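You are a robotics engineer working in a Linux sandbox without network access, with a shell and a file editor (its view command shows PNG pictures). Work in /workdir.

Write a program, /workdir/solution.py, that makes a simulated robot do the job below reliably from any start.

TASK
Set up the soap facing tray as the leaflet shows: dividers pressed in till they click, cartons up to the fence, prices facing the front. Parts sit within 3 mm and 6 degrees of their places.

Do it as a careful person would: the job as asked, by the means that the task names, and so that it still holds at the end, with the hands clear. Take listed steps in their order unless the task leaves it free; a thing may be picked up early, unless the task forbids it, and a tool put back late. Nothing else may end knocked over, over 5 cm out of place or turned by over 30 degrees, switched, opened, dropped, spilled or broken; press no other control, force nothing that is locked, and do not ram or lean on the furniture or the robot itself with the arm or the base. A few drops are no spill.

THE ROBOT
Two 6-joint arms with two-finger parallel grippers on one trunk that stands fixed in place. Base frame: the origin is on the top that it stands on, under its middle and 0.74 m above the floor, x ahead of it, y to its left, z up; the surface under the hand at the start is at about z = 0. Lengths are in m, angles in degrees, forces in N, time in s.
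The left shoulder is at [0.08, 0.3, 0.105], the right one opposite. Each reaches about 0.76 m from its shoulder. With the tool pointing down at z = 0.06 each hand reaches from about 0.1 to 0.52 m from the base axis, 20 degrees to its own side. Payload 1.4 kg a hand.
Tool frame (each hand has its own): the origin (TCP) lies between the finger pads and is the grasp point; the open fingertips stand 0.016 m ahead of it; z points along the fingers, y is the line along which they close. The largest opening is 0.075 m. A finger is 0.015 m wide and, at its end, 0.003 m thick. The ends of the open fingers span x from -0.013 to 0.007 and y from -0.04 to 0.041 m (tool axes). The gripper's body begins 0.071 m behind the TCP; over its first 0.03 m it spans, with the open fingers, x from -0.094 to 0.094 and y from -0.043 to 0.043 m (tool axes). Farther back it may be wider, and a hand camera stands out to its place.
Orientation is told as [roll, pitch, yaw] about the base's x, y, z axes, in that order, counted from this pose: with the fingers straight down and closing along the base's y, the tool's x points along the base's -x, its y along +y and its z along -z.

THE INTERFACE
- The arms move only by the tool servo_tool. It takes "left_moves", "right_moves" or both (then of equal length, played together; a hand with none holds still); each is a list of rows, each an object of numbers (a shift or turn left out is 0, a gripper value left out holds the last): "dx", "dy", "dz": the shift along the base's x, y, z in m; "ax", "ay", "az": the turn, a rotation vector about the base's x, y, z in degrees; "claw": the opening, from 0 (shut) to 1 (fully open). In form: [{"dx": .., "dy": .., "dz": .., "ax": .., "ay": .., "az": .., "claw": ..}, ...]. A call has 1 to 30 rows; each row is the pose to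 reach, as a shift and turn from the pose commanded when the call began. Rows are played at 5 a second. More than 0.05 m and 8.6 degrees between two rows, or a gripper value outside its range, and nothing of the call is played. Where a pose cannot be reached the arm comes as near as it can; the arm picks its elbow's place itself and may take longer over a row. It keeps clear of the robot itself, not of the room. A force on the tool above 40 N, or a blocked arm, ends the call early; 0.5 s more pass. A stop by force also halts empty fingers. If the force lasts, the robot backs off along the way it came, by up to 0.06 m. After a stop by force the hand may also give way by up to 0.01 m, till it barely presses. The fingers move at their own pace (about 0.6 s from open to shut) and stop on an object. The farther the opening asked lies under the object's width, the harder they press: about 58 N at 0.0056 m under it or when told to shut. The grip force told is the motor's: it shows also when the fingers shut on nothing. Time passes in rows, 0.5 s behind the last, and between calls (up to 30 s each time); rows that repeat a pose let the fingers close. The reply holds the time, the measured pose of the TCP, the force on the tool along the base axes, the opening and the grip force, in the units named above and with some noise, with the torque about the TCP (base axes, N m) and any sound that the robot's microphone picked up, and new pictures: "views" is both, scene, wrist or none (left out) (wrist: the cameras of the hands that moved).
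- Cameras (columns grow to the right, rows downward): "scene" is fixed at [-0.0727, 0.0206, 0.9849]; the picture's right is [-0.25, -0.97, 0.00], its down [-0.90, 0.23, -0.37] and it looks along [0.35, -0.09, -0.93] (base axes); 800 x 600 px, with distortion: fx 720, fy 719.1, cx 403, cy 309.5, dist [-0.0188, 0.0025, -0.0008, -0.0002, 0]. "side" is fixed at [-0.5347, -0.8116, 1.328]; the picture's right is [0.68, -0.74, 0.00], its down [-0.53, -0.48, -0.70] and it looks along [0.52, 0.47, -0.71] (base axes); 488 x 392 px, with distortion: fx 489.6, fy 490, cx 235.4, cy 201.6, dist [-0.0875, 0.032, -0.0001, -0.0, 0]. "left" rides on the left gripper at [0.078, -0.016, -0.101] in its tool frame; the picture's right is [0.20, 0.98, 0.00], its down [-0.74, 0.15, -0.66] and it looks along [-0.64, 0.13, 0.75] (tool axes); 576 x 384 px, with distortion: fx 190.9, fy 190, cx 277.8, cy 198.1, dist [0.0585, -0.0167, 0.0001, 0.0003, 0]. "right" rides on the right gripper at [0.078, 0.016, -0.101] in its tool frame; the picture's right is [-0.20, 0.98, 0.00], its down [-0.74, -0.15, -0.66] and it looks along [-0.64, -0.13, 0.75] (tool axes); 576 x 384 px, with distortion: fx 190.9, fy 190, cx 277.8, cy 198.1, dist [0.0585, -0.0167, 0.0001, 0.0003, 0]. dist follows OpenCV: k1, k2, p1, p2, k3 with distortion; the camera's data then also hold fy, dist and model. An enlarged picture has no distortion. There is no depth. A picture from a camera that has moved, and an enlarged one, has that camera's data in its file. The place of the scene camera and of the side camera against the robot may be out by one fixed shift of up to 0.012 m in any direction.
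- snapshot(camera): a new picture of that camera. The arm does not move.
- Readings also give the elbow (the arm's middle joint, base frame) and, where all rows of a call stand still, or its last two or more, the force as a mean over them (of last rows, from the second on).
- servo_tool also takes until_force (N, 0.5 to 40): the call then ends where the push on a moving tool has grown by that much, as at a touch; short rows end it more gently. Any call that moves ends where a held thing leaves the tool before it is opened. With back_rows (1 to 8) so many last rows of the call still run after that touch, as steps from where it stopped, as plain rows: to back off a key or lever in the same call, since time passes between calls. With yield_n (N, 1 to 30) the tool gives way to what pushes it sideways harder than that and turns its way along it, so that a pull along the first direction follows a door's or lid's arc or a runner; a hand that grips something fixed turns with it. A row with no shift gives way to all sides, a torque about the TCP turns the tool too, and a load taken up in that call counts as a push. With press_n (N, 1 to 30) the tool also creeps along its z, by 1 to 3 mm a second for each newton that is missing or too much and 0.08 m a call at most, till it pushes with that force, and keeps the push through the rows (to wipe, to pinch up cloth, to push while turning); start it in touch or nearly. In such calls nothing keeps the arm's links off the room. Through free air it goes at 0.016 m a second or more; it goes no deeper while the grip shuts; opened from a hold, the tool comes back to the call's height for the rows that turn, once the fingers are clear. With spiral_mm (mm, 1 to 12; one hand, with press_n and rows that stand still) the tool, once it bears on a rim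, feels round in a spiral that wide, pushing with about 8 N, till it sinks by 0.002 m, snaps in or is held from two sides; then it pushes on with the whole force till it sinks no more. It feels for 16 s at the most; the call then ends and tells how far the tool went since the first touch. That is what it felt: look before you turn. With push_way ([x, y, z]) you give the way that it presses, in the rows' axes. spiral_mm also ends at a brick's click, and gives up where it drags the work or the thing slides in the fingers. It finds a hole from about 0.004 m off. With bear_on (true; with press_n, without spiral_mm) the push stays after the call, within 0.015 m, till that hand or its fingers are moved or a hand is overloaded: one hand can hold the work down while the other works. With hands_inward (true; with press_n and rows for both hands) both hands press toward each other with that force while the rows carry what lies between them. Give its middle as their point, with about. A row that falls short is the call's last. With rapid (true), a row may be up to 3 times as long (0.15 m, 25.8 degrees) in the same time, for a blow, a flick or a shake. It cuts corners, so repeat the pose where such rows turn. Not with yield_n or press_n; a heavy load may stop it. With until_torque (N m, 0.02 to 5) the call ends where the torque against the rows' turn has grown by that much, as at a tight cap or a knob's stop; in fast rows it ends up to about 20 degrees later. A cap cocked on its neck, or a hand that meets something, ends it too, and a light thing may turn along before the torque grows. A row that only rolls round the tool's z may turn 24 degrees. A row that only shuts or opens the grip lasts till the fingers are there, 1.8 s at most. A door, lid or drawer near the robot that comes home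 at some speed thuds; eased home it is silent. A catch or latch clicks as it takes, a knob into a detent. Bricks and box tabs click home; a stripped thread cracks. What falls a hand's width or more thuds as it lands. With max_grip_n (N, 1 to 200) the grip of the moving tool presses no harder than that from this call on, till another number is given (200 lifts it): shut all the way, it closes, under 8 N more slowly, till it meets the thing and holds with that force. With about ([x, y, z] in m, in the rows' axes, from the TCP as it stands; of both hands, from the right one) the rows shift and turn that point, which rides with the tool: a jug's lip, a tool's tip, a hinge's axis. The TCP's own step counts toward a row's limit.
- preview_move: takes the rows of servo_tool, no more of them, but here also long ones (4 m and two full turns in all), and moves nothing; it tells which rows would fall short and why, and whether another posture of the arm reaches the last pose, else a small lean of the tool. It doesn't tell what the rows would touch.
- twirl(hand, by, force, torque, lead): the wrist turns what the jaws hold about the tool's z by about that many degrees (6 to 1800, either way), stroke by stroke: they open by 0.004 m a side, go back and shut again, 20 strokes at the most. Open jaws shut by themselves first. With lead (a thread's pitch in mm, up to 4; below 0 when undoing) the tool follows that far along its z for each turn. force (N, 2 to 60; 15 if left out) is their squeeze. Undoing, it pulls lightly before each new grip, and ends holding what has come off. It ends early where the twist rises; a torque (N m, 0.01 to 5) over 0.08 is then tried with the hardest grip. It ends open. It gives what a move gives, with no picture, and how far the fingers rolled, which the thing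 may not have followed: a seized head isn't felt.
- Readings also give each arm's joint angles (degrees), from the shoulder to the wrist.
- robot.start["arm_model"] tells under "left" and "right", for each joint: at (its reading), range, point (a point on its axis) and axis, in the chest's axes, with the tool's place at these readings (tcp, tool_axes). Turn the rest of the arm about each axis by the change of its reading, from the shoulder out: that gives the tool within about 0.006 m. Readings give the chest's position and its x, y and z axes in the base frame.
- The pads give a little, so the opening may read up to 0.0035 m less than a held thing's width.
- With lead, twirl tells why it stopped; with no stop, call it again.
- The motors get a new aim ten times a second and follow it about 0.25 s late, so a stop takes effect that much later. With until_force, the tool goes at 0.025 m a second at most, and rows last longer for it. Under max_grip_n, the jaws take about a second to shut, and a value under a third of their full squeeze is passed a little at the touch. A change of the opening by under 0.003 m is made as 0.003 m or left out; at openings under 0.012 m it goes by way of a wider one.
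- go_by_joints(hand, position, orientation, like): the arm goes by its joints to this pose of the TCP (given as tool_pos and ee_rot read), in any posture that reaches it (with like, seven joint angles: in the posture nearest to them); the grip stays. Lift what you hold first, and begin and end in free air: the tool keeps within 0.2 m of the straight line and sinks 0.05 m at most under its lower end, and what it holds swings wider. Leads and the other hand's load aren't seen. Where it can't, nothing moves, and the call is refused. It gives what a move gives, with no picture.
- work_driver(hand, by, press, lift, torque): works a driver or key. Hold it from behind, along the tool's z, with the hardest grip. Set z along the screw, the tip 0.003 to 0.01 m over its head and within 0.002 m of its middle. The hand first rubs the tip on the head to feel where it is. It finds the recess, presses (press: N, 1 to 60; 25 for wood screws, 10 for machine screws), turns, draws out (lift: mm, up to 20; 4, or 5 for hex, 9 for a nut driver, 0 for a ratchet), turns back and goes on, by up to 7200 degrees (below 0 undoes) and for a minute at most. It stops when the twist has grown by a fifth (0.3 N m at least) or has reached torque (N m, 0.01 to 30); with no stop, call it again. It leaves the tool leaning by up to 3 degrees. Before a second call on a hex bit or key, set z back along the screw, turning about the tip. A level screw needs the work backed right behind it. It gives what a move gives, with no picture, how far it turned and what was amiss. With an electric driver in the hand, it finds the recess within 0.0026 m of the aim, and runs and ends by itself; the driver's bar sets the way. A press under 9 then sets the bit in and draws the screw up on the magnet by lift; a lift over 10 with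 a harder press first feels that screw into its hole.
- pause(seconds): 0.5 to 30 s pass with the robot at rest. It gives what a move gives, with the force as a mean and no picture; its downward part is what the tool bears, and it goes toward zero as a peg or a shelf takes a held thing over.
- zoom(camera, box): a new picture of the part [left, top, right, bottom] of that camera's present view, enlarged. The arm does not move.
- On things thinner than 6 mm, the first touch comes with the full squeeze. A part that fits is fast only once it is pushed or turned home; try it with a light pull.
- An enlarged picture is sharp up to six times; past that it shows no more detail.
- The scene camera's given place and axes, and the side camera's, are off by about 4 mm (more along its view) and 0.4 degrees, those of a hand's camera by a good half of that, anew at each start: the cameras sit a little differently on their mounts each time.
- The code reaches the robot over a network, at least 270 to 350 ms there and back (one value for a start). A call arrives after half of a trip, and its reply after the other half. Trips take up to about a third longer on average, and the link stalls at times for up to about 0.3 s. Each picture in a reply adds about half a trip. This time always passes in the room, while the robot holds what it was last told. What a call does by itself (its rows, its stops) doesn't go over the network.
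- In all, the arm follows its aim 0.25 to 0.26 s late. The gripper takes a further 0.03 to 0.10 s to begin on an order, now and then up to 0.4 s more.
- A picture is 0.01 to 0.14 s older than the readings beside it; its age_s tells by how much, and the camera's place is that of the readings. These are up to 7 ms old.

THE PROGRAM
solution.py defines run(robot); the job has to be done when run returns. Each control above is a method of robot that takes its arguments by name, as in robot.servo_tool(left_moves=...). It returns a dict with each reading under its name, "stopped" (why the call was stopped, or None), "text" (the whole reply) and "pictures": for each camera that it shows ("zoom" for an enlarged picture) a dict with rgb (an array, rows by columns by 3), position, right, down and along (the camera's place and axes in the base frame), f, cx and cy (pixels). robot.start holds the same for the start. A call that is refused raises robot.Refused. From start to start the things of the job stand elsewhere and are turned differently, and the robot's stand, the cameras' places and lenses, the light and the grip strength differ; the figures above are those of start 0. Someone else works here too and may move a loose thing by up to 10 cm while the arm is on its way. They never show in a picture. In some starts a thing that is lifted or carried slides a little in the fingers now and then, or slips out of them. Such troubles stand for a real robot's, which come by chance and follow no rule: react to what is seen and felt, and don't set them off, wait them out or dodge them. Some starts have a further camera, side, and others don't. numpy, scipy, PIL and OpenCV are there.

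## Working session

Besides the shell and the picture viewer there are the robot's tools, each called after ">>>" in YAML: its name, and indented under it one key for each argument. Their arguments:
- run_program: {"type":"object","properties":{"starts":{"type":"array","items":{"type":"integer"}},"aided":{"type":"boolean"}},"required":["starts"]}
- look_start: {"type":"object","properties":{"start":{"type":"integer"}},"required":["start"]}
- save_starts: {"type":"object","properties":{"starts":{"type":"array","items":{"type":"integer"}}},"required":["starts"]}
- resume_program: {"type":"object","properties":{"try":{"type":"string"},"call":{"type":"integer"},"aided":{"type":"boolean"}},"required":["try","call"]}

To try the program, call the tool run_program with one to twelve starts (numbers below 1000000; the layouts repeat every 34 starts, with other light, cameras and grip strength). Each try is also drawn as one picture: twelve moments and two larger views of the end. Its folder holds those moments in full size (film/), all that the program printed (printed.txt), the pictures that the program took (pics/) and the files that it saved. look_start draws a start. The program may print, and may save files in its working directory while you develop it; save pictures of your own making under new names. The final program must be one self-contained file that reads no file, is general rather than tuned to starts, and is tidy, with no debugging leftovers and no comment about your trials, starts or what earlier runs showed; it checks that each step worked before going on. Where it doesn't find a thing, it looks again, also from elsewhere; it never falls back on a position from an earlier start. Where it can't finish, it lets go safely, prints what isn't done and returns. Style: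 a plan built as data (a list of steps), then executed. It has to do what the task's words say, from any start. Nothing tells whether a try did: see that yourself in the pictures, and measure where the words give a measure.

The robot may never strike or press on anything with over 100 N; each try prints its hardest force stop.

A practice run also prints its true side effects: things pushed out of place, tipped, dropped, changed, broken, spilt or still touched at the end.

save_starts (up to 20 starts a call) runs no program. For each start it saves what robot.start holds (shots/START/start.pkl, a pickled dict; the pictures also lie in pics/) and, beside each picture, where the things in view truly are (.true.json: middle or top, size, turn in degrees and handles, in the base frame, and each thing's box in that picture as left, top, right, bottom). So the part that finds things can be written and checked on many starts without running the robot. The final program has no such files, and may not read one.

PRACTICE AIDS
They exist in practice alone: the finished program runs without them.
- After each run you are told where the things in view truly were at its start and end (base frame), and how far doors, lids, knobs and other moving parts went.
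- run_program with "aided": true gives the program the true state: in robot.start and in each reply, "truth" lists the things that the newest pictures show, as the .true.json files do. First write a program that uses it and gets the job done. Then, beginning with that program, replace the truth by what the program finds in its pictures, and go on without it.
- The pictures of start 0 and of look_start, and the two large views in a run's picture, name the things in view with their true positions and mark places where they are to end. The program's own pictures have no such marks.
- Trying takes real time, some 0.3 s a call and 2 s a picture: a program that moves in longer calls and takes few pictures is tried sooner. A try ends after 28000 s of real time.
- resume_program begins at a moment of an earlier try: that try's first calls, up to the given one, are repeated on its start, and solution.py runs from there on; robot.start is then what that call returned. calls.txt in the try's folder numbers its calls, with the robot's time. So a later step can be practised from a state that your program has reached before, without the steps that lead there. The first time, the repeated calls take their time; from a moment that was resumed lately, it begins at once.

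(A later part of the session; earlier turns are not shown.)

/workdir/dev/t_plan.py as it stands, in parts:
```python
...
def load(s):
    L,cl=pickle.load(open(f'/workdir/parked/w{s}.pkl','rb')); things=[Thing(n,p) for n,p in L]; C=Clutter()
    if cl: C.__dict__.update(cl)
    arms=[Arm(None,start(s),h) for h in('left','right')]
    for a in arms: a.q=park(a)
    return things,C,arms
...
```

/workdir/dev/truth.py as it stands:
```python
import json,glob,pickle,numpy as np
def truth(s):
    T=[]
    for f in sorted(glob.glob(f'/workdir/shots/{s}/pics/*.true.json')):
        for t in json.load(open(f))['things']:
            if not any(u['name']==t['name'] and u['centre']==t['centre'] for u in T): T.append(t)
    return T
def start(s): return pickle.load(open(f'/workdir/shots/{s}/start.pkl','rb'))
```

```bash
cd /workdir; cat src/i_plan.py src/f_world.py
```

```text
# ---------------------------------------------------------------- choosing grasps

# Ways to hold a part, in its own axes: the fingers close along, they come in along (both ways if `either`),
# how deep they reach (mm), the places across (mm), and a price.
HOLDS = {
    "divider": [(X, -Z, False, 25, (0, -24, 24), 0), (X, Y, True, 24, (0,), 0.5), (Z, X, True, 3.7, (0, -22, 22), 0.5)],
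    "fence": [(Y, Z, True, 14, (0, -12, 12, -60, 60), 0), (Z, Y, True, 3.7, (0, -50, 50), 0.5)],
    "sled": [(X, -Z, False, 22, (0,), 0), (Y, -Z, False, 22, (0,), 0.2), (Y, X, True, 22, (6,), 0.5), (X, Y, True, 4.5, (0, 10), 1)],
    "carton": [(X, Z, True, 24, (0,), 0), (Y, Z, True, 24, (0,), 0.1), (X, Y, True, 22, (0, -18, 18), 0.2), (Y, X, True, 24, (0, -18, 18), 0.2)],
    "ticket": [(X, Y, True, 8.8, (0, -6, 6), 0), (Y, -Z, False, 14, (0,), 0), (X, -Z, False, 14, (0,), 0.4), (Z, Y, True, 8.8, (0, -12, 12), 0.4)]}
HANDLES = {"sled": np.array([[-21, 52, -19.3], [21, 57, 27]]) * MM, "carton": np.array([[-25, -15, -36], [25, 15, 36]]) * MM,
           "ticket": np.array([[-24, -5.2, -15.25], [24, 5.2, 15.25]]) * MM}
FINGER_OUTLINE = np.array([[5.5, 0, 16], [-6, 0, 16], [-26, 0, -8]]) * MM

# The turns that leave a part looking the same, and the ways in which it can be set down on the way.
HALF_TURNS = [turn(axis, np.pi) for axis in (Z, X, Y)]
ALIKE = {"divider": HALF_TURNS[:1], "fence": HALF_TURNS, "carton": HALF_TURNS[:1], "sled": [], "ticket": []}
STABLE = {"divider": [], "fence": [], "carton": [UPRIGHT], "sled": [UPRIGHT], "ticket": [ON_BACK]}


@lru_cache(maxsize=None)
def grasps(name):
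    """All grasps of a part: the tool's poses in its frame, the widths held, the depths and the prices."""
    kind, found = name.split()[-1], []
    lo, hi = HANDLES.get(kind, (SHAPES[name].lo, SHAPES[name].hi))
    for close, inward, either, depth, places, price in HOLDS[kind]:
        for way in (inward, -inward)[:1 + either]:
            across, face = np.abs(cross(close, way)), (lo + hi) / 2 - way * (hi - lo) / 2
            for place in places:
                for lean in np.arange(-50, 51, 10) * DEG:
                    for y in (close, -close):
                        z = rot(close * lean) @ way
                        R = np.array([cross(y, z), y, z]).T
                        sunk = depth * MM - (FINGER_OUTLINE @ R.T @ way).max()
                        at = face + across * place * MM + way * sunk + across * (z @ across) / (z @ way) * (sunk - depth * MM / 2)
                        found.append((frame(R, at), (hi - lo) @ close, depth * MM, price + 0.008 * abs(place)))
    return tuple(np.array(column) for column in zip(*found))


class Leg:
    """One hand's share in moving a part: its grasp, and how it takes the part and parts with it."""

    def __init__(self, arm, part, number):
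        self.arm, self.part = arm, part
        self.tool, self.width, self.depth, _ = (column[number] for column in grasps(part.name))
        self.gap = self.rise_in = self.rise_out = self.to = None


def opened(width, gap):
    return float(np.clip(width + 2 * gap, 0.012, Arm.FULL))


class Planner:
    """Finds how to get a part to its goal: in one hand, from hand to hand, or by way of a free spot on the table."""

    GAPS, RELEASE = (0.009, 0.0055), 0.0035

    def __init__(self, arms, things, clutter, part, goal, tried):
        self.arms, self.part, self.clutter, self.tried = arms, part, clutter, tried
        self.things = [t for t in things if t is not part]
        self.tools, self.widths, self.depths, self.prices = grasps(part.name)
        self.goals = [goal] + [goal @ T for T in ALIKE[part.kind]]
        self.rise_in, self.rise_out = self.rise(part.pose), self.rise(goal)
        self.takes = {arm: self.take_prices(arm) for arm in arms}
        self.puts = {arm: np.array([self.stand(arm, g, self.rise_out, self.RELEASE) for g in self.goals]) for arm in arms}

    def rise(self, pose):
        """How far the part has to go straight up from a pose to be clear of its neighbours."""
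        heights = np.arange(0.03, 0.121, 0.006)
        tight = clearances(placed(lifted(pose, heights), part_skin(self.part.name)), self.things, 0.015).min(1) < 0.0135
        return heights[min(np.flatnonzero(tight).max(initial=-1) + 1, len(heights) - 1)]

    def stand(self, arm, pose, rise, gap, among=None):
        """The price of each grasp for coming straight down on the part at a pose; infinite where it cannot be done."""
        prices, tools = np.full(len(self.tools), np.inf), pose @ self.tools
        some = np.flatnonzero((tools[:, 2, 2] < -np.cos(56 * DEG)) & (np.abs(tools[:, 2, 1]) < 0.42) & (True if among is None else among))
        if not len(some):
            return prices
        path = lifted(tools[some], np.linspace(0, rise, 4))
        margin = arm.joints(path[:, ::3])[1].min(1)
        obstacles = self.things + FIXTURES + [Thing(self.part.name, pose)]
        for width in set(self.widths[some]):
            alike = (self.widths[some] == width) & (margin > 2.5 * DEG)
            points, need = hand_skin(arm.sign, round(opened(width, gap) / MM))
            room = slack(path[alike], points, need, obstacles, 0.006).min(1, initial=1)
            lean = np.arccos(np.clip(-tools[some[alike], 2, 2], -1, 1))
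            price = (0.3 * (lean / (30 * DEG)) ** 2 + 1.5 * np.exp(-margin[alike] / (5 * DEG)) + 1.5 * np.exp(-room / (1.5 * MM))
                     + self.clutter.price(placed(path[alike, 0], points[::5])))
            prices[some[alike]] = np.where(room > -0.3 * MM, price, np.inf)
        return prices

    def take_prices(self, arm):
        """The prices for taking the part where it is, with each gap; grasps that have failed cost more."""
        prices = np.array([self.stand(arm, self.part.pose, self.rise_in, gap) + 0.5 * k for k, gap in enumerate(self.GAPS)])
        for leg in self.tried:
            if leg.arm is arm and leg.part.name == self.part.name:
                prices += 1.2 * np.exp(-np.abs(self.tools - leg.tool)[:, :3, :3].sum((1, 2)) ** 2)
        return prices + self.prices

    def first_leg(self, arm, number):
        leg = Leg(arm, self.part, number)
        leg.gap, leg.rise_in = self.GAPS[self.takes[arm][:, number].argmin()], self.rise_in
        return leg

    def has_way_out(self, leg, pose, rise):
        """Whether the hand can get up from over the part at this pose, with the part and without."""
        q = leg.arm.joints(moved(pose @ leg.tool, Z * rise))[0]
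        movers = (Mover(leg.arm, self.things, leg.width, self.part, inv(leg.tool)),
                  Mover(leg.arm, self.things + [Thing(self.part.name, pose)], opened(leg.width, self.RELEASE)))
        return all(mover.raised(q) is not None for mover in movers)

    def ends_at_goal(self, leg, number):
        leg.to, leg.rise_out = self.goals[self.puts[leg.arm][:, number].argmin()], self.rise_out
        return self.has_way_out(leg, leg.to, leg.rise_out)

    def direct(self):
        options = sorted((price, k, number) for k, arm in enumerate(self.arms)
                         for number, price in enumerate(self.takes[arm].min(0) + self.puts[arm].min(0)) if price < np.inf)
        for price, k, number in options[:8]:
            leg = self.first_leg(self.arms[k], number)
            if self.has_way_out(leg, self.part.pose, self.rise_in) and self.ends_at_goal(leg, number):
                return price, [leg]
        return np.inf, None

    def free_poses(self):
        """Ways to set the part down on the table with room round it: for each turn, the best few places well apart."""
        spots = np.mgrid[0.13:0.52:0.015, -0.45:0.46:0.015, 0:1].reshape(3, -1).T
        room = np.minimum(clearances(spots + 0.004 * Z, self.things + FIXTURES, 0.05), self.clutter.distance(spots))
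        spots, poses = spots[room > 0.026], []
        for rest in resting(self.part.name, *STABLE[self.part.kind]) if len(spots) else ():
            for yaw in np.arange(0, 360, 30) * DEG:
                pose = turn(Z, yaw) @ rest
                points = spots[:, None] + apply(pose, part_skin(self.part.name)[::3]) * (1, 1, 0) + 0.004 * Z
                room = np.minimum(clearances(points, self.things + FIXTURES, 0.03), self.clutter.distance(points)).min(1)
                worth = np.where(room > 0.014, room - 0.06 * np.linalg.norm(spots - (0.28, self.goals[0][1, 3] / 2, 0), axis=1), -np.inf)
                for _ in range(5):
                    if worth.max() > -np.inf:
                        poses.append(moved(pose, spots[worth.argmax()]))
                        worth[np.linalg.norm(spots - spots[worth.argmax()], axis=1) < 0.09] = -np.inf
        return poses

    def by_table(self):
        options = []
        takes, puts = ([prices[arm].min(0) for arm in self.arms] for prices in (self.takes, self.puts))
        for pose in self.free_poses():
            firsts = [p + self.stand(arm, pose, 0.036, self.RELEASE, p < p.min() + 0.8) for arm, p in zip(self.arms, takes)]
            if np.min(firsts) < np.inf:
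                second = min((p + self.prices + self.stand(arm, pose, 0.036, self.GAPS[0], p < p.min() + 0.8)).min() for arm, p in zip(self.arms, puts))
                k, number = np.unravel_index(np.argmin(firsts), np.shape(firsts))
                options.append((firsts[k][number] + second + 1.5, len(options), k, number, pose))
        for price, _, k, number, pose in sorted(options)[:6]:
            leg = self.first_leg(self.arms[k], number)
            leg.to, leg.rise_out = pose, self.rise(pose)
            if price < np.inf and self.has_way_out(leg, self.part.pose, self.rise_in) and self.has_way_out(leg, pose, leg.rise_out):
                return price, [leg]
        return np.inf, None

    def pair_room(self, giver, a, taker, b):
        """The least room between the two hands, while one comes in and the other backs off."""
        steps = np.array([shift(0, 0, -d) for d in (0, 0.012, 0.025, 0.045)])
        giving, taking = (round(opened(self.widths[k], 0.006) / MM) for k in (a, b))
        rooms = [slack(self.tools[k] @ steps, *hand_skin(arm.sign, opening), [Thing("hand", self.tools[j], hand_shape(other.sign, span))], 0.012, False)
                 for arm, k, opening, other, j, span in ((taker, b, taking, giver, a, round(self.widths[a] / MM)),
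                                                         (giver, a, giving, taker, b, round(self.widths[b] / MM)))]
        return np.min(rooms)

    def meeting(self, giving, taking):
        """The part's pose in the air at which both hands hold it most easily, and its price."""
        rng, best, spread = np.random.default_rng(0), None, None
        for spread in (None, 0.25, 0.1):
            if spread is None:
                poses = np.tile(np.eye(4), (5000, 1, 1))
                poses[:, :3, :3] = Rotation.from_quat(rng.normal(size=(5000, 4))).as_matrix()
                poses[:, :3, 3] = rng.uniform((0.2, -0.15, 0.11), (0.4, 0.15, 0.22), (5000, 3))
            else:
                poses = np.array([moved(pose, rng.normal(size=6) * spread * (0.1, 0.1, 0.1, 1, 1, 1)) for pose in best for _ in range(100)] + list(best))
            prices = 5 * np.abs(poses[:, 2, 3] - 0.13)
            for leg in (giving, taking):
                q, margin = leg.arm.joints(np.stack([poses @ leg.tool, poses @ leg.tool @ shift(0, 0, -0.05)]))
                margin = margin.min(0)
                prices += np.exp(-(margin - 6 * DEG).clip(-0.5) / (8 * DEG)) + 0.2 * (q[0, :, 4] - np.pi / 2) ** 2 + 0.15 * q[0, :, 3] ** 2
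            order = np.argsort(prices)[:25]
            poses, prices = poses[order], prices[order]
            for leg in (giving, taking):
                tools = poses @ leg.tool
                mover = Mover(leg.arm, self.things, leg.width, self.part, inv(leg.tool))
                low = placed(tools, mover.points)[..., 2].min(1)
                prices += 60 * (mover.HIGH - low).clip(0) + 200 * (mover.WIDE - mover.room(leg.arm.joints(tools)[0]))
            best = poses[np.argsort(prices)[:5]]
        giver = giving.arm.body(giving.arm.joints(best[0] @ giving.tool)[0], giving.width)
        q, margin = taking.arm.joints(best[0] @ taking.tool @ shift(0, 0, -0.05))
        apart = Mover(taking.arm, giver, taking.width).room(q[None])[0]
        return best[0], prices.min() if apart > 0.008 and margin > 3 * DEG else np.inf

    def hand_to_hand(self):
        options = []
        for giver, taker in (self.arms, self.arms[::-1]):
            takes, puts = self.takes[giver].min(0), self.puts[taker].min(0) + self.prices
            pairs = sorted((takes[a] + puts[b], a, b) for a in np.argsort(takes)[:60] for b in np.argsort(puts)[:60]
                           if takes[a] + puts[b] < np.inf and self.tools[a, :3, 2] @ self.tools[b, :3, 2] < np.cos(65 * DEG))
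            for price, a, b in pairs[:120]:
                room = self.pair_room(giver, a, taker, b)
                if room > 0:
                    options.append((price + 2 * np.exp(-room / (3 * MM)) + 1.5, len(options), giver, a, taker, b))
        best, failures = (np.inf, None), {}
        for price, _, giver, a, taker, b in sorted(options):
            kin = (giver, *np.sign(np.rint(self.tools[[a, b], :3, 1])).ravel())
            if price + 0.5 > best[0] or failures.get(kin, 0) >= 3:
                continue
            failures[kin] = failures.get(kin, 0) + 1
            giving, taking = self.first_leg(giver, a), Leg(taker, self.part, b)
            giving.to, extra = self.meeting(giving, taking)
            if price + extra < best[0] and extra < 4 and self.has_way_out(giving, self.part.pose, self.rise_in) and self.ends_at_goal(taking, b):
                best = price + extra, [giving, taking]
        return best

    def route(self):
        """The legs to go next."""
        best = self.direct()
        for other, enough in ((self.by_table, 3.5), (self.hand_to_hand, 4.5)):
            if best[0] > enough:
                best = min(best, other(), key=lambda option: option[0])
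        if best[1] is None:
            raise Trouble(f"no hand can take the {self.part.name} to its place")
        self.price = best[0]
        return best[1]

# ---------------------------------------------------------------- where everything is

def resting(name, *turns):
    """Poses on the table, one for each of the given turns."""
    return [moved(T, -Z * apply(T, SHAPES[name].corners)[:, 2].min()) for T in turns]


def flat_freedom(things, shift_by, turn_by, lift=0.0, tilt=0.0):
    return Freedom(things, frame(None, things[0].place), (shift_by, shift_by, lift, tilt, tilt, turn_by))


def joined(*parts):
    return Shape([Solid(apply(pose, s.corners) / MM, s.paint) for name, pose in parts for s in SHAPES[name].solids])


UPRIGHT, ON_BACK, ON_FACE = np.eye(4), turn(X, -np.pi / 2), turn(X, np.pi / 2)
ON_LEFT, ON_RIGHT = turn(Y, -np.pi / 2), turn(Y, np.pi / 2)

# What comes as one: its name, the paint to look for, that paint's area from above, and its members.
GROUPS = [
    ("tray", "plate", 0.03, [("tray", UPRIGHT)]),
    ("leaflet", "green", 0.0005, [("leaflet", UPRIGHT)]),
    ("stand", "red", 0.002, [("stand", UPRIGHT), ("fence", shift(0, 0, 0.0225))]),
    ("rack", "wood", 0.015, [("rack", UPRIGHT)] + [("divider", shift(x * MM, 0, 0.033)) for x in RACK_SLOTS]),
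    ("rail", "wood", 0.006, [("rail", UPRIGHT)])]

# Loose parts by paint: name, how many, the usual way to lie, and the ways after a fall.
LOOSE = {
    "blue": [("sled", 3, [UPRIGHT], [ON_LEFT, ON_RIGHT, ON_BACK])],
    "white": [("divider", 4, [], [ON_LEFT])],
    "red": [("fence", 1, [], [ON_BACK, UPRIGHT])],
    **{paint: [(f"{paint} carton", 2, [UPRIGHT], [ON_BACK, ON_LEFT]),
               (f"{paint} ticket", 1, [ON_BACK], [UPRIGHT, ON_FACE])] for paint in LANES}}
TURN_DOUBT = {"tray": 0.02, "stand": 0.02, "rail": 0.02, "rack": 0.03, "fence": 0.03, "sled": 0.05, "divider": 0.05}


def price_is_low(view, ticket):
    """Whether the heavy print of the price lies in the lower half of the ticket's label."""
    spots = np.mgrid[-11:11.1:0.5, -5.4:-5:1, 1:6.1:0.5].reshape(3, -1).T * MM
    upper, lower = (view.colours(view.project(apply(ticket.pose, spots * (1, 1, s)))[0]).mean() for s in (1, -1))
    return lower < upper


class World:
    """The things on the table, as the cameras show them."""

    def __init__(self):
        self.things = []

    def named(self, name):
        return [t for t in self.things if t.name == name]

    def inspect(self, camera, things, blockers, doubt=1.0):
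        """Fits things that move as one to an enlarged picture; gives the share of their edges that it shows."""
        view, first = camera.close_up(corners_of(things)), things[0]
        around = [t for t in self.things if t not in things] + blockers
        fit = Fit([view], around + things, things, [flat_freedom(things, 0.003 * doubt, TURN_DOUBT.get(first.kind, 0.1) * doubt)], 8)
        if first.kind == "ticket" and first.pose[2, 1] < -0.7 and not price_is_low(view, first):
            first.pose = first.pose @ turn(Y, np.pi)
        return fit.share(*things)

    def find_group(self, camera, survey, blockers, name, paint, area, members):
        shape, stack, found = joined(*members), survey.evidence(1.0), []
        turns = np.arange(-np.pi, 0, 6 * DEG)
        if name == "leaflet":
            turns, shape.middle = np.arange(-120, -59, 4) * DEG, np.array([0.106, 0.016, 0.033])
        for seed in survey.seeds(paint, area, 14 if name == "leaflet" else 6):
            pose, agree = survey.match(shape, paint, [UPRIGHT], seed, stack, turns, 0.02 if name == "leaflet" else None)
            for flip in ((0, np.pi) if name == "tray" else (0,)) if agree > 0.15 else ():
                things, share = [Thing(n, pose @ turn(Z, flip) @ T) for n, T in members], 0
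                if name != "leaflet":
                    fit = Fit([survey.view], self.things + things + blockers, things, [flat_freedom(things, 0.005, 0.04)], 8)
                    share = max(fit.share(t) for t in things[:2])
                found.append((agree + 0.7 * share, len(found), agree, things))
        found = sorted(found, reverse=True)[:3]
        trace(name, np.round([f[0] for f in found], 2))  #DBG
        if name != "leaflet":
            found = [(agree + self.inspect(camera, things, blockers), k, agree, things)
                     for score, k, agree, things in found if score > max(0.4, found[0][0] - 0.3)]
        trace(name, np.round([f[0] for f in found], 2))  #DBG
        SCORES.append((name, sorted([f[0] for f in found])[::-1][:1]))  #DBG
        if found and max(found)[0] > (0.4 if name == "leaflet" else 0.7):
            self.things += max(found)[3]
            for thing in max(found)[3]:
                survey.claim(thing)

    def find_loose(self, camera, survey, blockers, paint, kinds, fallen):
        """Adds the best match of a missing part in that paint; tells whether there was one."""
        stack, found = survey.evidence(0.6), []
        for seed in survey.seeds(paint, 0.001, 8):
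            for name, usual, other in kinds:
                for rest in resting(name, *usual, *other * fallen):
                    for half in (0, np.pi) if name == "sled" else (0,):
                        turns = half + np.arange(0, np.pi, (4 if name == "fence" else 12) * DEG)
                        pose, agree = survey.match(SHAPES[name], paint, [rest], seed, stack, turns)
                        if agree > 0.15:
                            thing = Thing(name, pose)
                            fit = Fit([survey.view], self.things + [thing] + blockers, [thing], [flat_freedom([thing], 0.003, 0.1)], 6)
                            found.append((agree + 0.7 * fit.share(thing), len(found), agree, thing))
        found = sorted(found, reverse=True)[:4]
        trace(paint, [(f[3].kind, round(f[0], 2)) for f in found])  #DBG
        found = [(0.6 * agree + self.inspect(camera, [thing], blockers), k, agree, thing)
                 for score, k, agree, thing in found if score > max(0.4, found[0][0] - 0.3)]
        trace('   ', [(f[3].kind, round(f[0], 2), round(f[2], 2)) for f in found])  #DBG
        if not found or max(found)[0] < 0.75:
            return False
        SCORES.append((max(found)[3].name, [max(found)[0]]))  #DBG
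        self.things.append(max(found)[3])
        survey.claim(self.things[-1])
        return True

    def missing(self, paint):
        return [(name, usual, other) for name, count, usual, other in LOOSE[paint] if len(self.named(name)) < count]

    def search(self, camera, view, blockers, fallen=False):
        """Looks in a camera's view for whatever has no known place."""
        survey = Survey(view, blockers + self.things)
        for group in GROUPS:
            if not self.named(group[0]):
                self.find_group(camera, survey, blockers, *group)
        for paint in LOOSE:
            while self.missing(paint) and self.find_loose(camera, survey, blockers, paint, self.missing(paint), fallen):
                pass
        return survey
```

View /workdir/runs/012_start0/film.png

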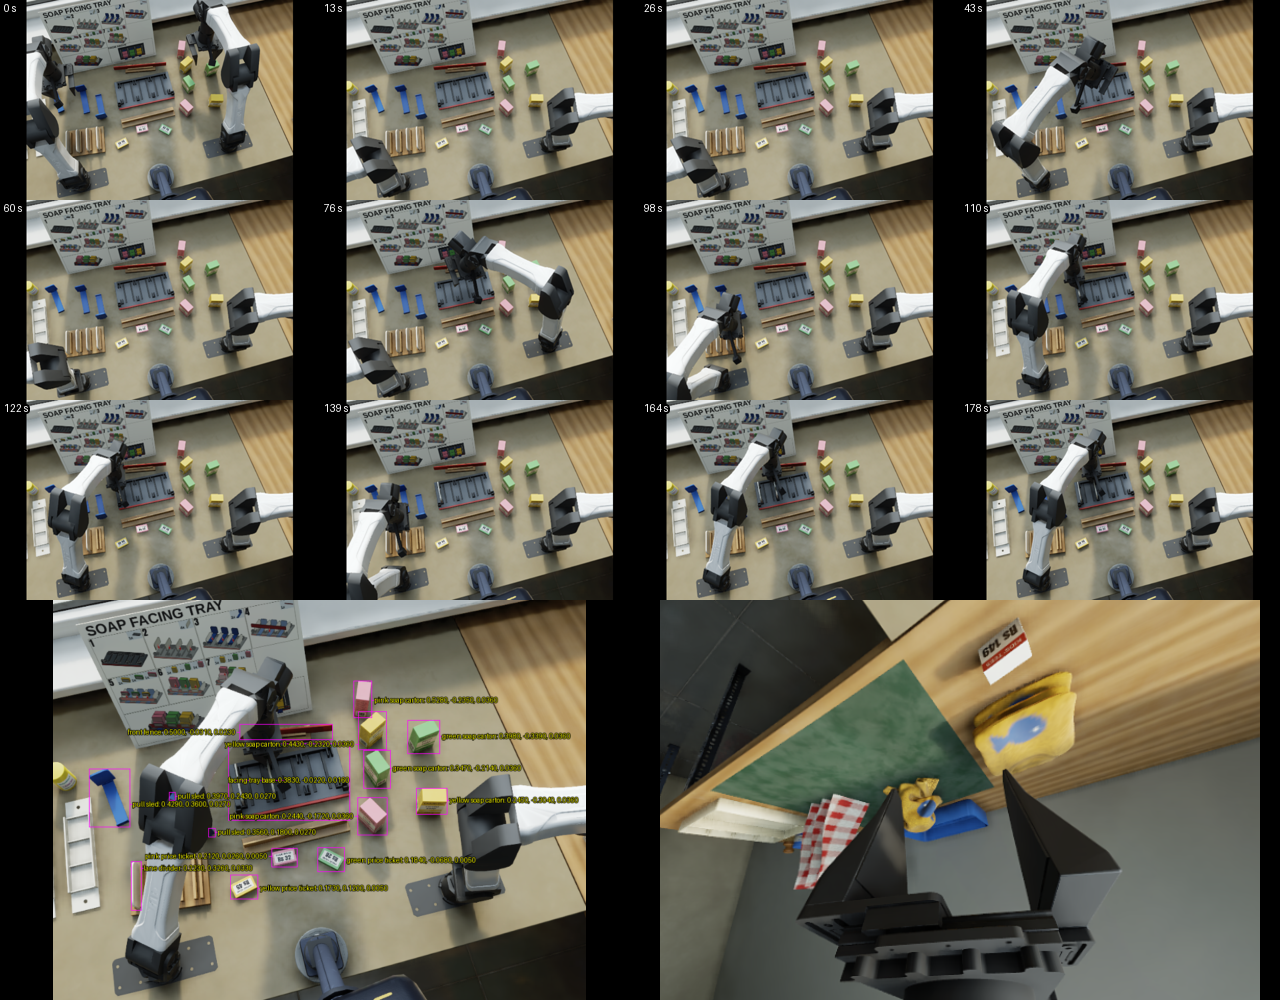

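```bash
cd /workdir/runs/012_start0; sed -n '51,62p' texts.txt | sed -e 's/| right_tool_pos.*right_elbow: \[[^]]*\]//' -e 's/| chest position.*\]\]//' | cut -c1-700; grep -ci 'click' texts.txt; grep -i 'sound\|heard\|micro' texts.txt | sed -e 's/time_s.*\]\]//' | head; cd /workdir; cat dev/mont.py; cat dev/lib.py
```

```text
51 servo_tool {'left_moves': 2} time_s: 113.9 | left_tool_pos: [0.3892, 0.0873, 0.0653] | left_ee_rot: [2.1, -5.8, 0.5] | left_contact_force: [-7.4, 4.6, -1.2] | left_torque: [0.0, -0.01, 0.02] | left_gripper_width: 0.0031 | left_grip_force: 58.1 | left_joint angles: [31.6, 32.4, 0.0, 75.7, 68.1, 94.9, 32.0] | left_elbow: [0.198, 0.215, 0.328]  | left joints allow a turn about the tool's z of: [150.0, -80.0] 
52 servo_tool {'left_moves': 6} time_s: 115.9 | left_tool_pos: [0.391, 0.0872, 0.0565] | left_ee_rot: [2.6, -5.3, 0.5] | left_contact_force: [-4.2, 2.3, -0.9] | left_torque: [-0.04, 0.02, 0.0] | left_gripper_width: 0.0031 | left_grip_force: 58.5 | left_joint angles: [31.5, 33.7, 0.0, 75.6, 67.6, 95.0, 32.0] | left_elbow: [0.2019, 0.213, 0.3249]  | left joints allow a turn about the tool's z of: [150.0, -80.0] 
53 servo_tool {'left_moves': 5} time_s: 117.8 | left_tool_pos: [0.3884, 0.0867, 0.0481] | left_ee_rot: [1.9, -6.2, 0.5] | left_contact_force: [5.5, -1.4, 2.7] | left_torque: [0.06, 0.08, -0.02] | left_gripper_width: 0.0031 | left_grip_force: 57.9 | left_joint angles: [31.6, 32.3, 0.0, 79.7, 63.7, 94.9, 32.1] | left_elbow: [0.197, 0.2148, 0.328]  | left joints allow a turn about the tool's z of: [160.0, -80.0] 
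54 zoom {'camera': 'left', 'box': [0, 0, 395, 263]} 1.48 times; it has an f, cx and cy of its own
55 servo_tool {'left_moves': 5} time_s: 120.2 | left_tool_pos: [0.388, 0.0871, 0.0467] | left_ee_rot: [2.1, -6.2, 0.5] | left_contact_force: [4.6, -2.1, 14.2] | left_torque: [-0.03, -0.13, -0.08] | left_gripper_width: 0.0031 | left_grip_force: 57.6 | left_joint angles: [31.7, 32.3, 0.0, 80.0, 63.5, 95.1, 32.2] | left_elbow: [0.197, 0.2148, 0.328]  | left joints allow a turn about the tool's z of: [160.0, -80.0] 
56 servo_tool {'left_moves': 5} time_s: 122.1 | left_tool_pos: [0.3874, 0.0886, 0.0447] | left_ee_rot: [2.2, -6.3, 0.6] | left_contact_force: [-0.2, -1.2, 22.6] | left_torque: [-0.26, -0.8, 0.01] | left_gripper_width: 0.0031 | left_grip_force: 58.0 | left_joint angles: [31.6, 32.1, 0.0, 80.7, 63.0, 95.2, 32.2] | left_elbow: [0.197, 0.2159, 0.3289]  | left joints allow a turn about the tool's z of: [160.0, -80.0]  | heard: snap
57 servo_tool {'left_moves': 5} time_s: 123.9 | left_tool_pos: [0.385, 0.0891, 0.0397] | left_ee_rot: [2.7, -5.6, 0.5] | left_contact_force: [0.8, 0.4, 29.1] | left_torque: [-0.39, -0.73, 0.06] | left_gripper_width: 0.0031 | left_grip_force: 57.9 | left_joint angles: [31.8, 32.6, 0.0, 81.2, 62.9, 95.3, 32.3] | left_elbow: [0.1978, 0.215, 0.3271]  | left joints allow a turn about the tool's z of: [160.0, -80.0] 
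58 servo_tool {'left_moves': 3} time_s: 125.3 | left_tool_pos: [0.3878, 0.0871, 0.0467] | left_ee_rot: [1.7, -6.6, 0.7] | left_contact_force: [-0.6, 1.3, 0.8] | left_torque: [-0.2, -0.24, -0.05] | left_gripper_width: 0.0031 | left_grip_force: 58.0 | left_joint angles: [31.7, 31.8, 0.0, 80.8, 62.7, 95.0, 32.3] | left_elbow: [0.1952, 0.2159, 0.3289]  | left joints allow a turn about the tool's z of: [160.0, -80.0] 
59 servo_tool {'left_moves': 1} time_s: 126.4 | left_tool_pos: [0.3883, 0.0874, 0.0469] | left_ee_rot: [1.7, -6.7, 0.8] | left_contact_force: [0.0, 0.7, -0.5] | left_torque: [-0.24, -0.21, 0.03] | left_gripper_width: 0.0031 | left_grip_force: 58.1 | left_joint angles: [31.6, 31.7, 0.0, 80.8, 62.7, 95.0, 32.3] | left_elbow: [0.1948, 0.2171, 0.3299]  | left joints allow a turn about the tool's z of: [160.0, -80.0] 
60 servo_tool {'left_moves': 2, 'max_grip_n': 200} time_s: 127.8 | left_tool_pos: [0.3882, 0.0874, 0.0468] | left_ee_rot: [1.7, -6.6, 0.8] | left_contact_force: [1.0, -0.6, 0.5] | left_mean force: [1.93, -1.39, 0.17] | left_torque: [0.04, -0.01, 0.03] | left_gripper_width: 0.012 | left_grip_force: 0.1 | left_joint angles: [31.6, 31.7, 0.0, 80.8, 62.7, 95.0, 32.3] | left_elbow: [0.1948, 0.2171, 0.3299]  | left joints allow a turn about the tool's z of: [160.0, -80.0] 
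61 servo_tool {'left_moves': 8} time_s: 130.2 | left_tool_pos: [0.3878, 0.0881, 0.0801] | left_ee_rot: [2.0, -6.1, 0.7] | left_contact_force: [-0.5, 0.5, -2.6] | left_torque: [-0.01, -0.02, -0.02] | left_gripper_width: 0.012 | left_grip_force: 0.1 | left_joint angles: [31.6, 31.5, 0.0, 73.7, 70.7, 95.0, 32.3] | left_elbow: [0.1948, 0.2171, 0.3299]  | left joints allow a turn about the tool's z of: [160.0, -80.0] 
62 zoom {'camera': 'left', 'box': [14, 0, 371, 238]} 1.65 times; it has an f, cx and cy of its own
0
56 servo_tool {'left_moves': 5}  | heard: snap
import sys, cv2, numpy as np
def mont(files, out, cols, scale=1.0):
    ims=[cv2.imread(f) if isinstance(f,str) else f for f in files]
    ims=[cv2.resize(i,None,fx=scale,fy=scale,interpolation=cv2.INTER_AREA if scale<1 else cv2.INTER_CUBIC) for i in ims]
    h=max(i.shape[0] for i in ims); w=max(i.shape[1] for i in ims)
    rows=(len(ims)+cols-1)//cols
    M=np.zeros((rows*h,cols*w,3),np.uint8)
    for k,i in enumerate(ims):
        r,c=divmod(k,cols); M[r*h:r*h+i.shape[0],c*w:c*w+i.shape[1]]=i
    cv2.imwrite(out,M)
if __name__=='__main__':
    mont(sys.argv[4:],sys.argv[1],int(sys.argv[2]),float(sys.argv[3]))
import glob,sys,time,pickle,json
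sys.path.insert(0,'/workdir/dev')
SCORES=[]
def trace(*a):
    if len(sys.argv)==2: print(*a)
for _f in sorted(glob.glob('/workdir/src/*.py')): exec(compile(open(_f).read(),_f,'exec'))
from mont import mont
from truth import truth,start
def overlay(view,things,chosen=None,scale=1,gamma=1.0,im=None,col=(0,255,0)):
    if im is None:
        im=(255*(view.rgb[...,::-1]/255.)**gamma).astype(np.uint8)
        im=cv2.resize(im,None,fx=scale,fy=scale,interpolation=cv2.INTER_CUBIC)
    e=Edges(view,things,chosen or things,pitch=2)
    for u in e.uv:
        x,y=np.rint((u+.5)*scale-.5).astype(int); im[y:y+1+(scale>1),x:x+1+(scale>1)]=col
    return im
def true_things(T):
    out=[]
    for t in T:
        n=t['name']; c=t['centre']; P=shift(*c)@turn(Z,t['yaw']*DEG)
        if 'base' in n: out.append(Thing('tray',shift(c[0],c[1],0)@turn(Z,t['yaw']*DEG)))
        elif 'ticket' in n: out.append(Thing(n.split()[0]+' ticket',P@turn(X,-t['tilt']*DEG)))
        elif 'carton' in n: out.append(Thing(n.split()[0]+' carton',P))
        else: out.append(Thing(n.split()[-1],P))
    return out
```

```bash
cd /workdir/runs/012_start0/looks; python -c "
import cv2,numpy as np
ims=[cv2.imread(f'{n:04d}.png') for n in (50,54,62,78,88,44)]
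print([i.shape for i in ims])
ims=[cv2.resize(i,(864,576)) for i in ims]
cv2.imwrite('/workdir/v/a.png',np.vstack([np.hstack(ims[0:2]),np.hstack(ims[2:4]),np.hstack(ims[4:6])]))"
```

```text
[(384, 576, 3), (384, 576, 3), (384, 576, 3), (384, 576, 3), (384, 576, 3), (384, 576, 3)]
```

View /workdir/v/a.png

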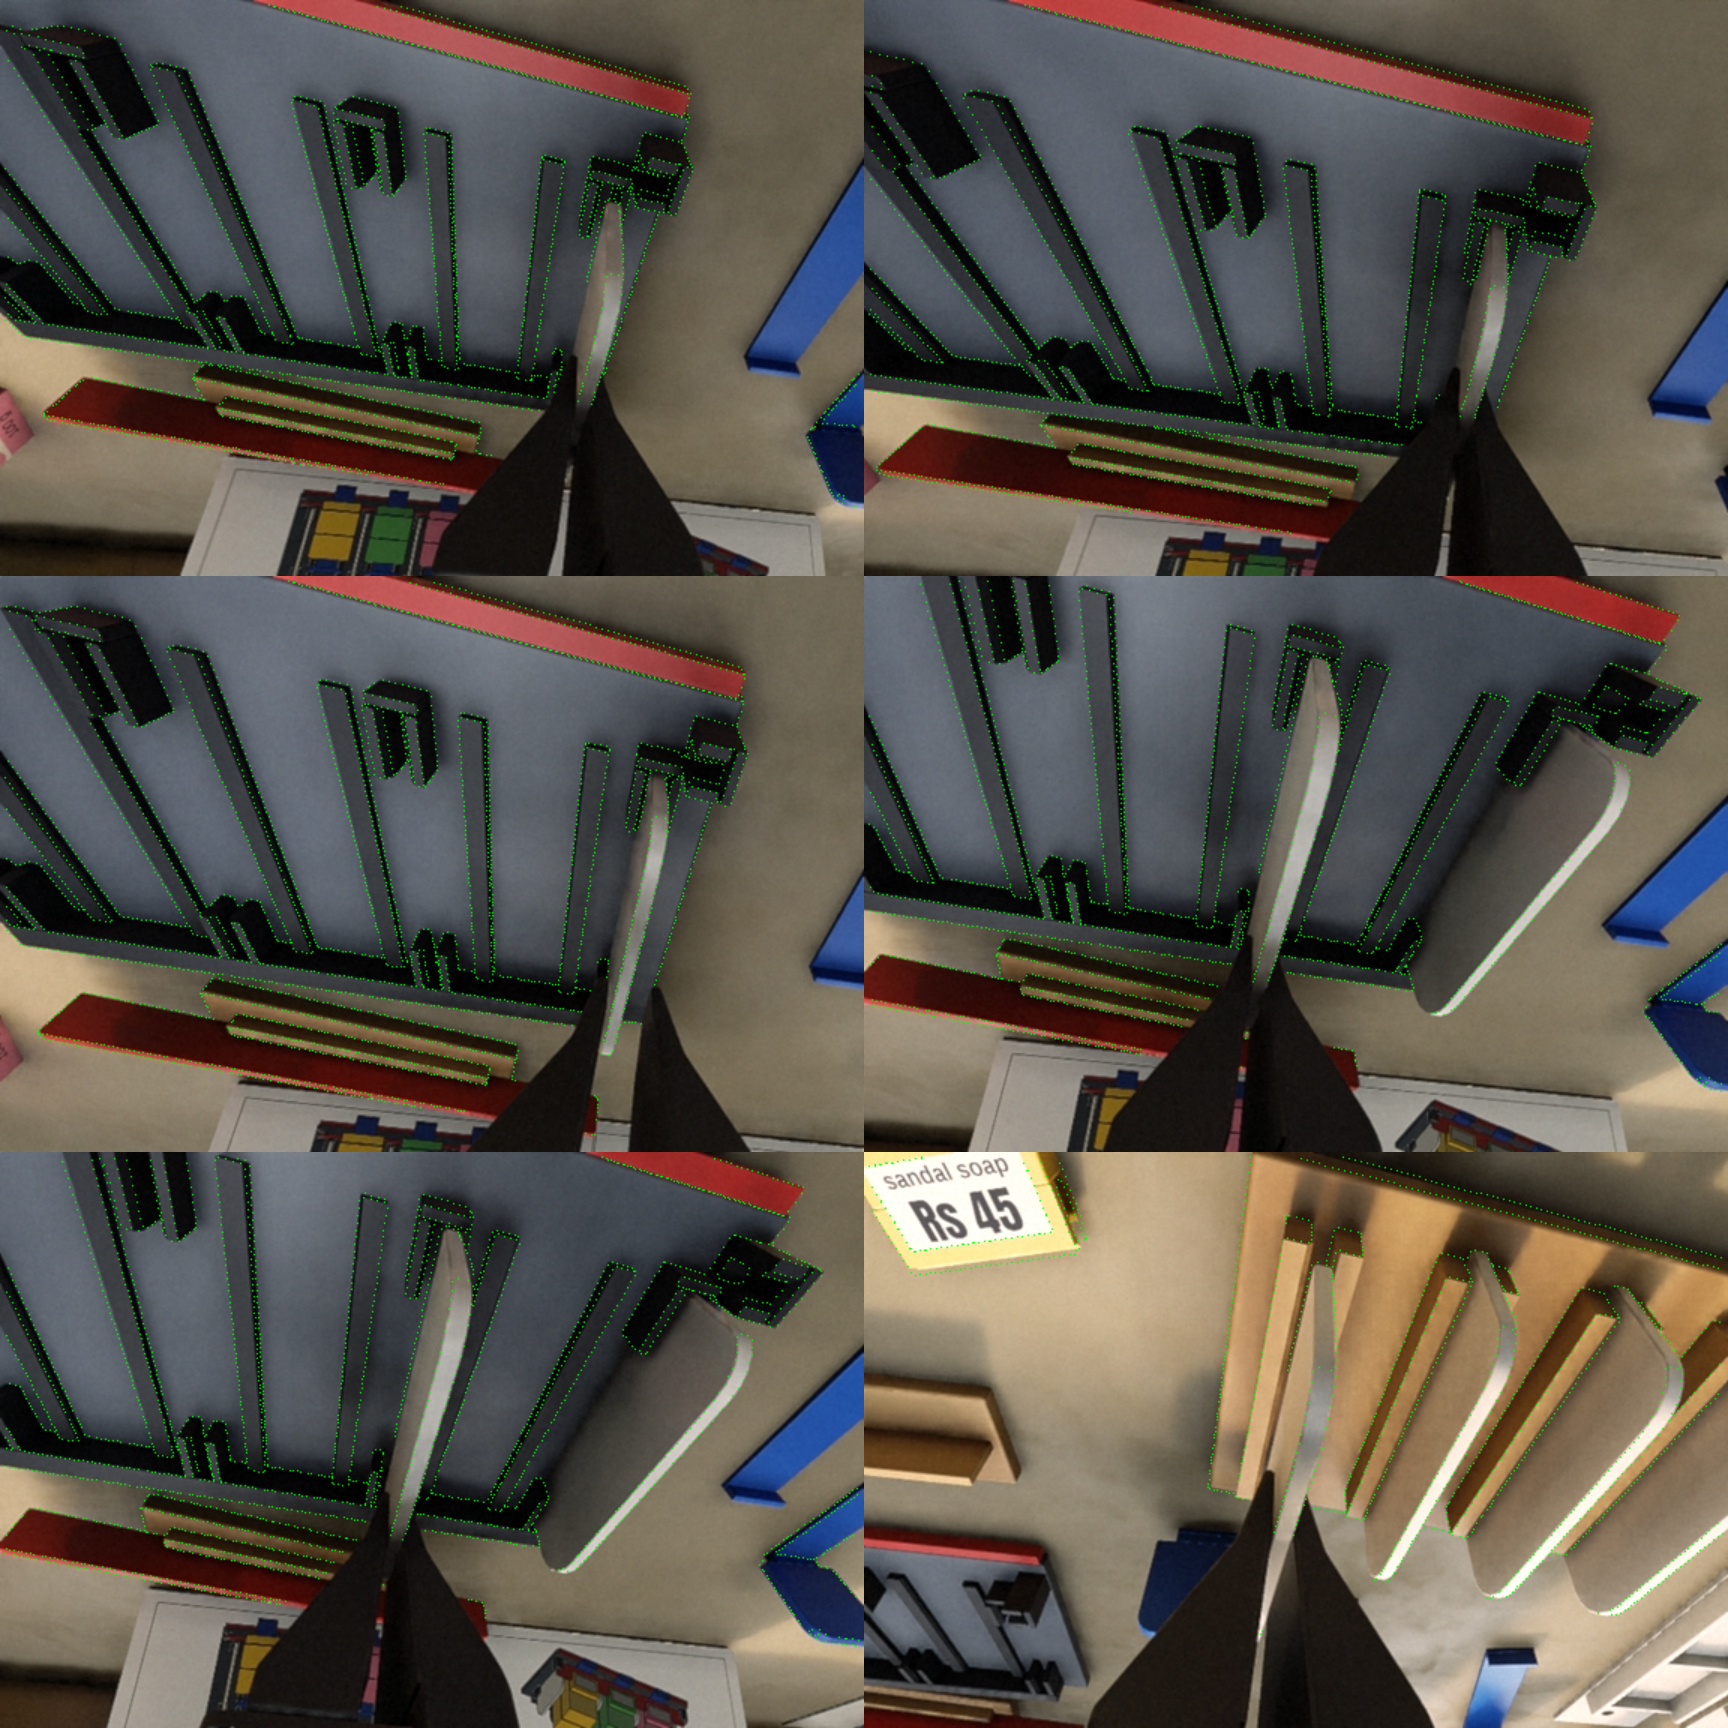

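```bash
cd /workdir; cat dev/truth.py; python - <<'E'
import json,glob
f=sorted(glob.glob('shots/0/pics/*.true.json'))
print(f)
for g in f:
    d=json.load(open(g)); 
    print(g, type(d), len(d)); 
d=json.load(open(f[0])); print(json.dumps(d)[:1500])
E
ls runs/012_start0 runs/012_start0/pics | head -40; cat runs/012_start0/calls.txt | head -8 | cut -c1-250
```

```text
import json,glob,pickle,numpy as np
def truth(s):
    T=[]
    for f in sorted(glob.glob(f'/workdir/shots/{s}/pics/*.true.json')):
        for t in json.load(open(f))['things']:
            if not any(u['name']==t['name'] and u['centre']==t['centre'] for u in T): T.append(t)
    return T
def start(s): return pickle.load(open(f'/workdir/shots/{s}/start.pkl','rb'))
['shots/0/pics/000_left.true.json', 'shots/0/pics/000_right.true.json', 'shots/0/pics/000_scene.true.json', 'shots/0/pics/000_side.true.json']
shots/0/pics/000_left.true.json <class 'dict'> 2
shots/0/pics/000_right.true.json <class 'dict'> 2
shots/0/pics/000_scene.true.json <class 'dict'> 2
shots/0/pics/000_side.true.json <class 'dict'> 2
{"time_s": 0.0, "things": [{"name": "facing tray base", "centre": [0.383, -0.022, 0.016], "size": [0.25, 0.135, 0.032], "yaw": -91.0, "tilt": 0, "foot_top_z": [0.0, 0.032], "box": [-34, -11, 102, 149]}, {"name": "pull sled", "centre": [0.429, 0.36, 0.027], "size": [0.042, 0.114, 0.054], "yaw": -77.0, "tilt": 0, "foot_top_z": [0.0, 0.054], "box": [305, 114, 344, 224]}, {"name": "pull sled", "centre": [0.397, 0.243, 0.027], "size": [0.042, 0.114, 0.054], "yaw": -88.0, "tilt": 0, "foot_top_z": [0.0, 0.054], "box": [207, 51, 247, 193]}, {"name": "pull sled", "centre": [0.356, 0.18, 0.027], "size": [0.042, 0.114, 0.054], "yaw": 91.0, "tilt": 0, "foot_top_z": [0.0, 0.054], "box": [118, -11, 183, 130]}, {"name": "front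 fence", "centre": [0.5, -0.031, 0.023], "size": [0.24, 0.004, 0.025], "yaw": -99.0, "tilt": 0, "foot_top_z": [0.01, 0.035], "box": [-35, 163, 109, 204]}, {"name": "pink price ticket", "centre": [0.212, 0.026, 0.005], "size": [0.048, 0.01, 0.031], "yaw": -92.0, "tilt": 90, "foot_top_z": [0.0, 0.01]}, {"name": "pink soap carton", "centre": [0.244, -0.172, 0.036], "size": [0.05, 0.03, 0.072], "yaw": -153.0, "tilt": 0, "foot_top_z": [0.0, 0.072]}, {"name": "pink soap carton", "centre": [0.528, -0.235, 0.036], "size": [0.05, 0.03, 0.072], "yaw": -23.0, "tilt": 0, "foot_top_z": [0.0, 0.072]}, {"name": "green price ticket", "centre": [0.184, -0.068, 0.005], "size": [0.048, 0.01, 0.031], "yaw": 47.0, "tilt": 90, "foot_top_z": [0.0, 0.01]}, {"name": "green soap carton", "centr
runs/012_start0:
calls.txt
film
film.png
looks
pics
printed.txt
solution.py
texts.txt
trace.txt

runs/012_start0/pics:
000_left.json
000_left.png
000_right.json
000_right.png
000_scene.json
000_scene.png
000_side.json
000_side.png
002_zoom.json
002_zoom.png
006_zoom.json
006_zoom.png
009_scene.json
009_scene.png
010_zoom.json
010_zoom.png
011_zoom.json
011_zoom.png
012_zoom.json
012_zoom.png
014_zoom.json
014_zoom.png
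015_zoom.json
015_zoom.png
016_zoom.json
016_zoom.png
017_zoom.json
017_zoom.png
1 1.3 s go_by_joints
2 1.6 s zoom
3 6.6 s servo_tool
4 8.0 s go_by_joints
5 8.3 s zoom
6 13.3 s servo_tool
7 13.6 s snapshot
8 16.0 s zoom
```

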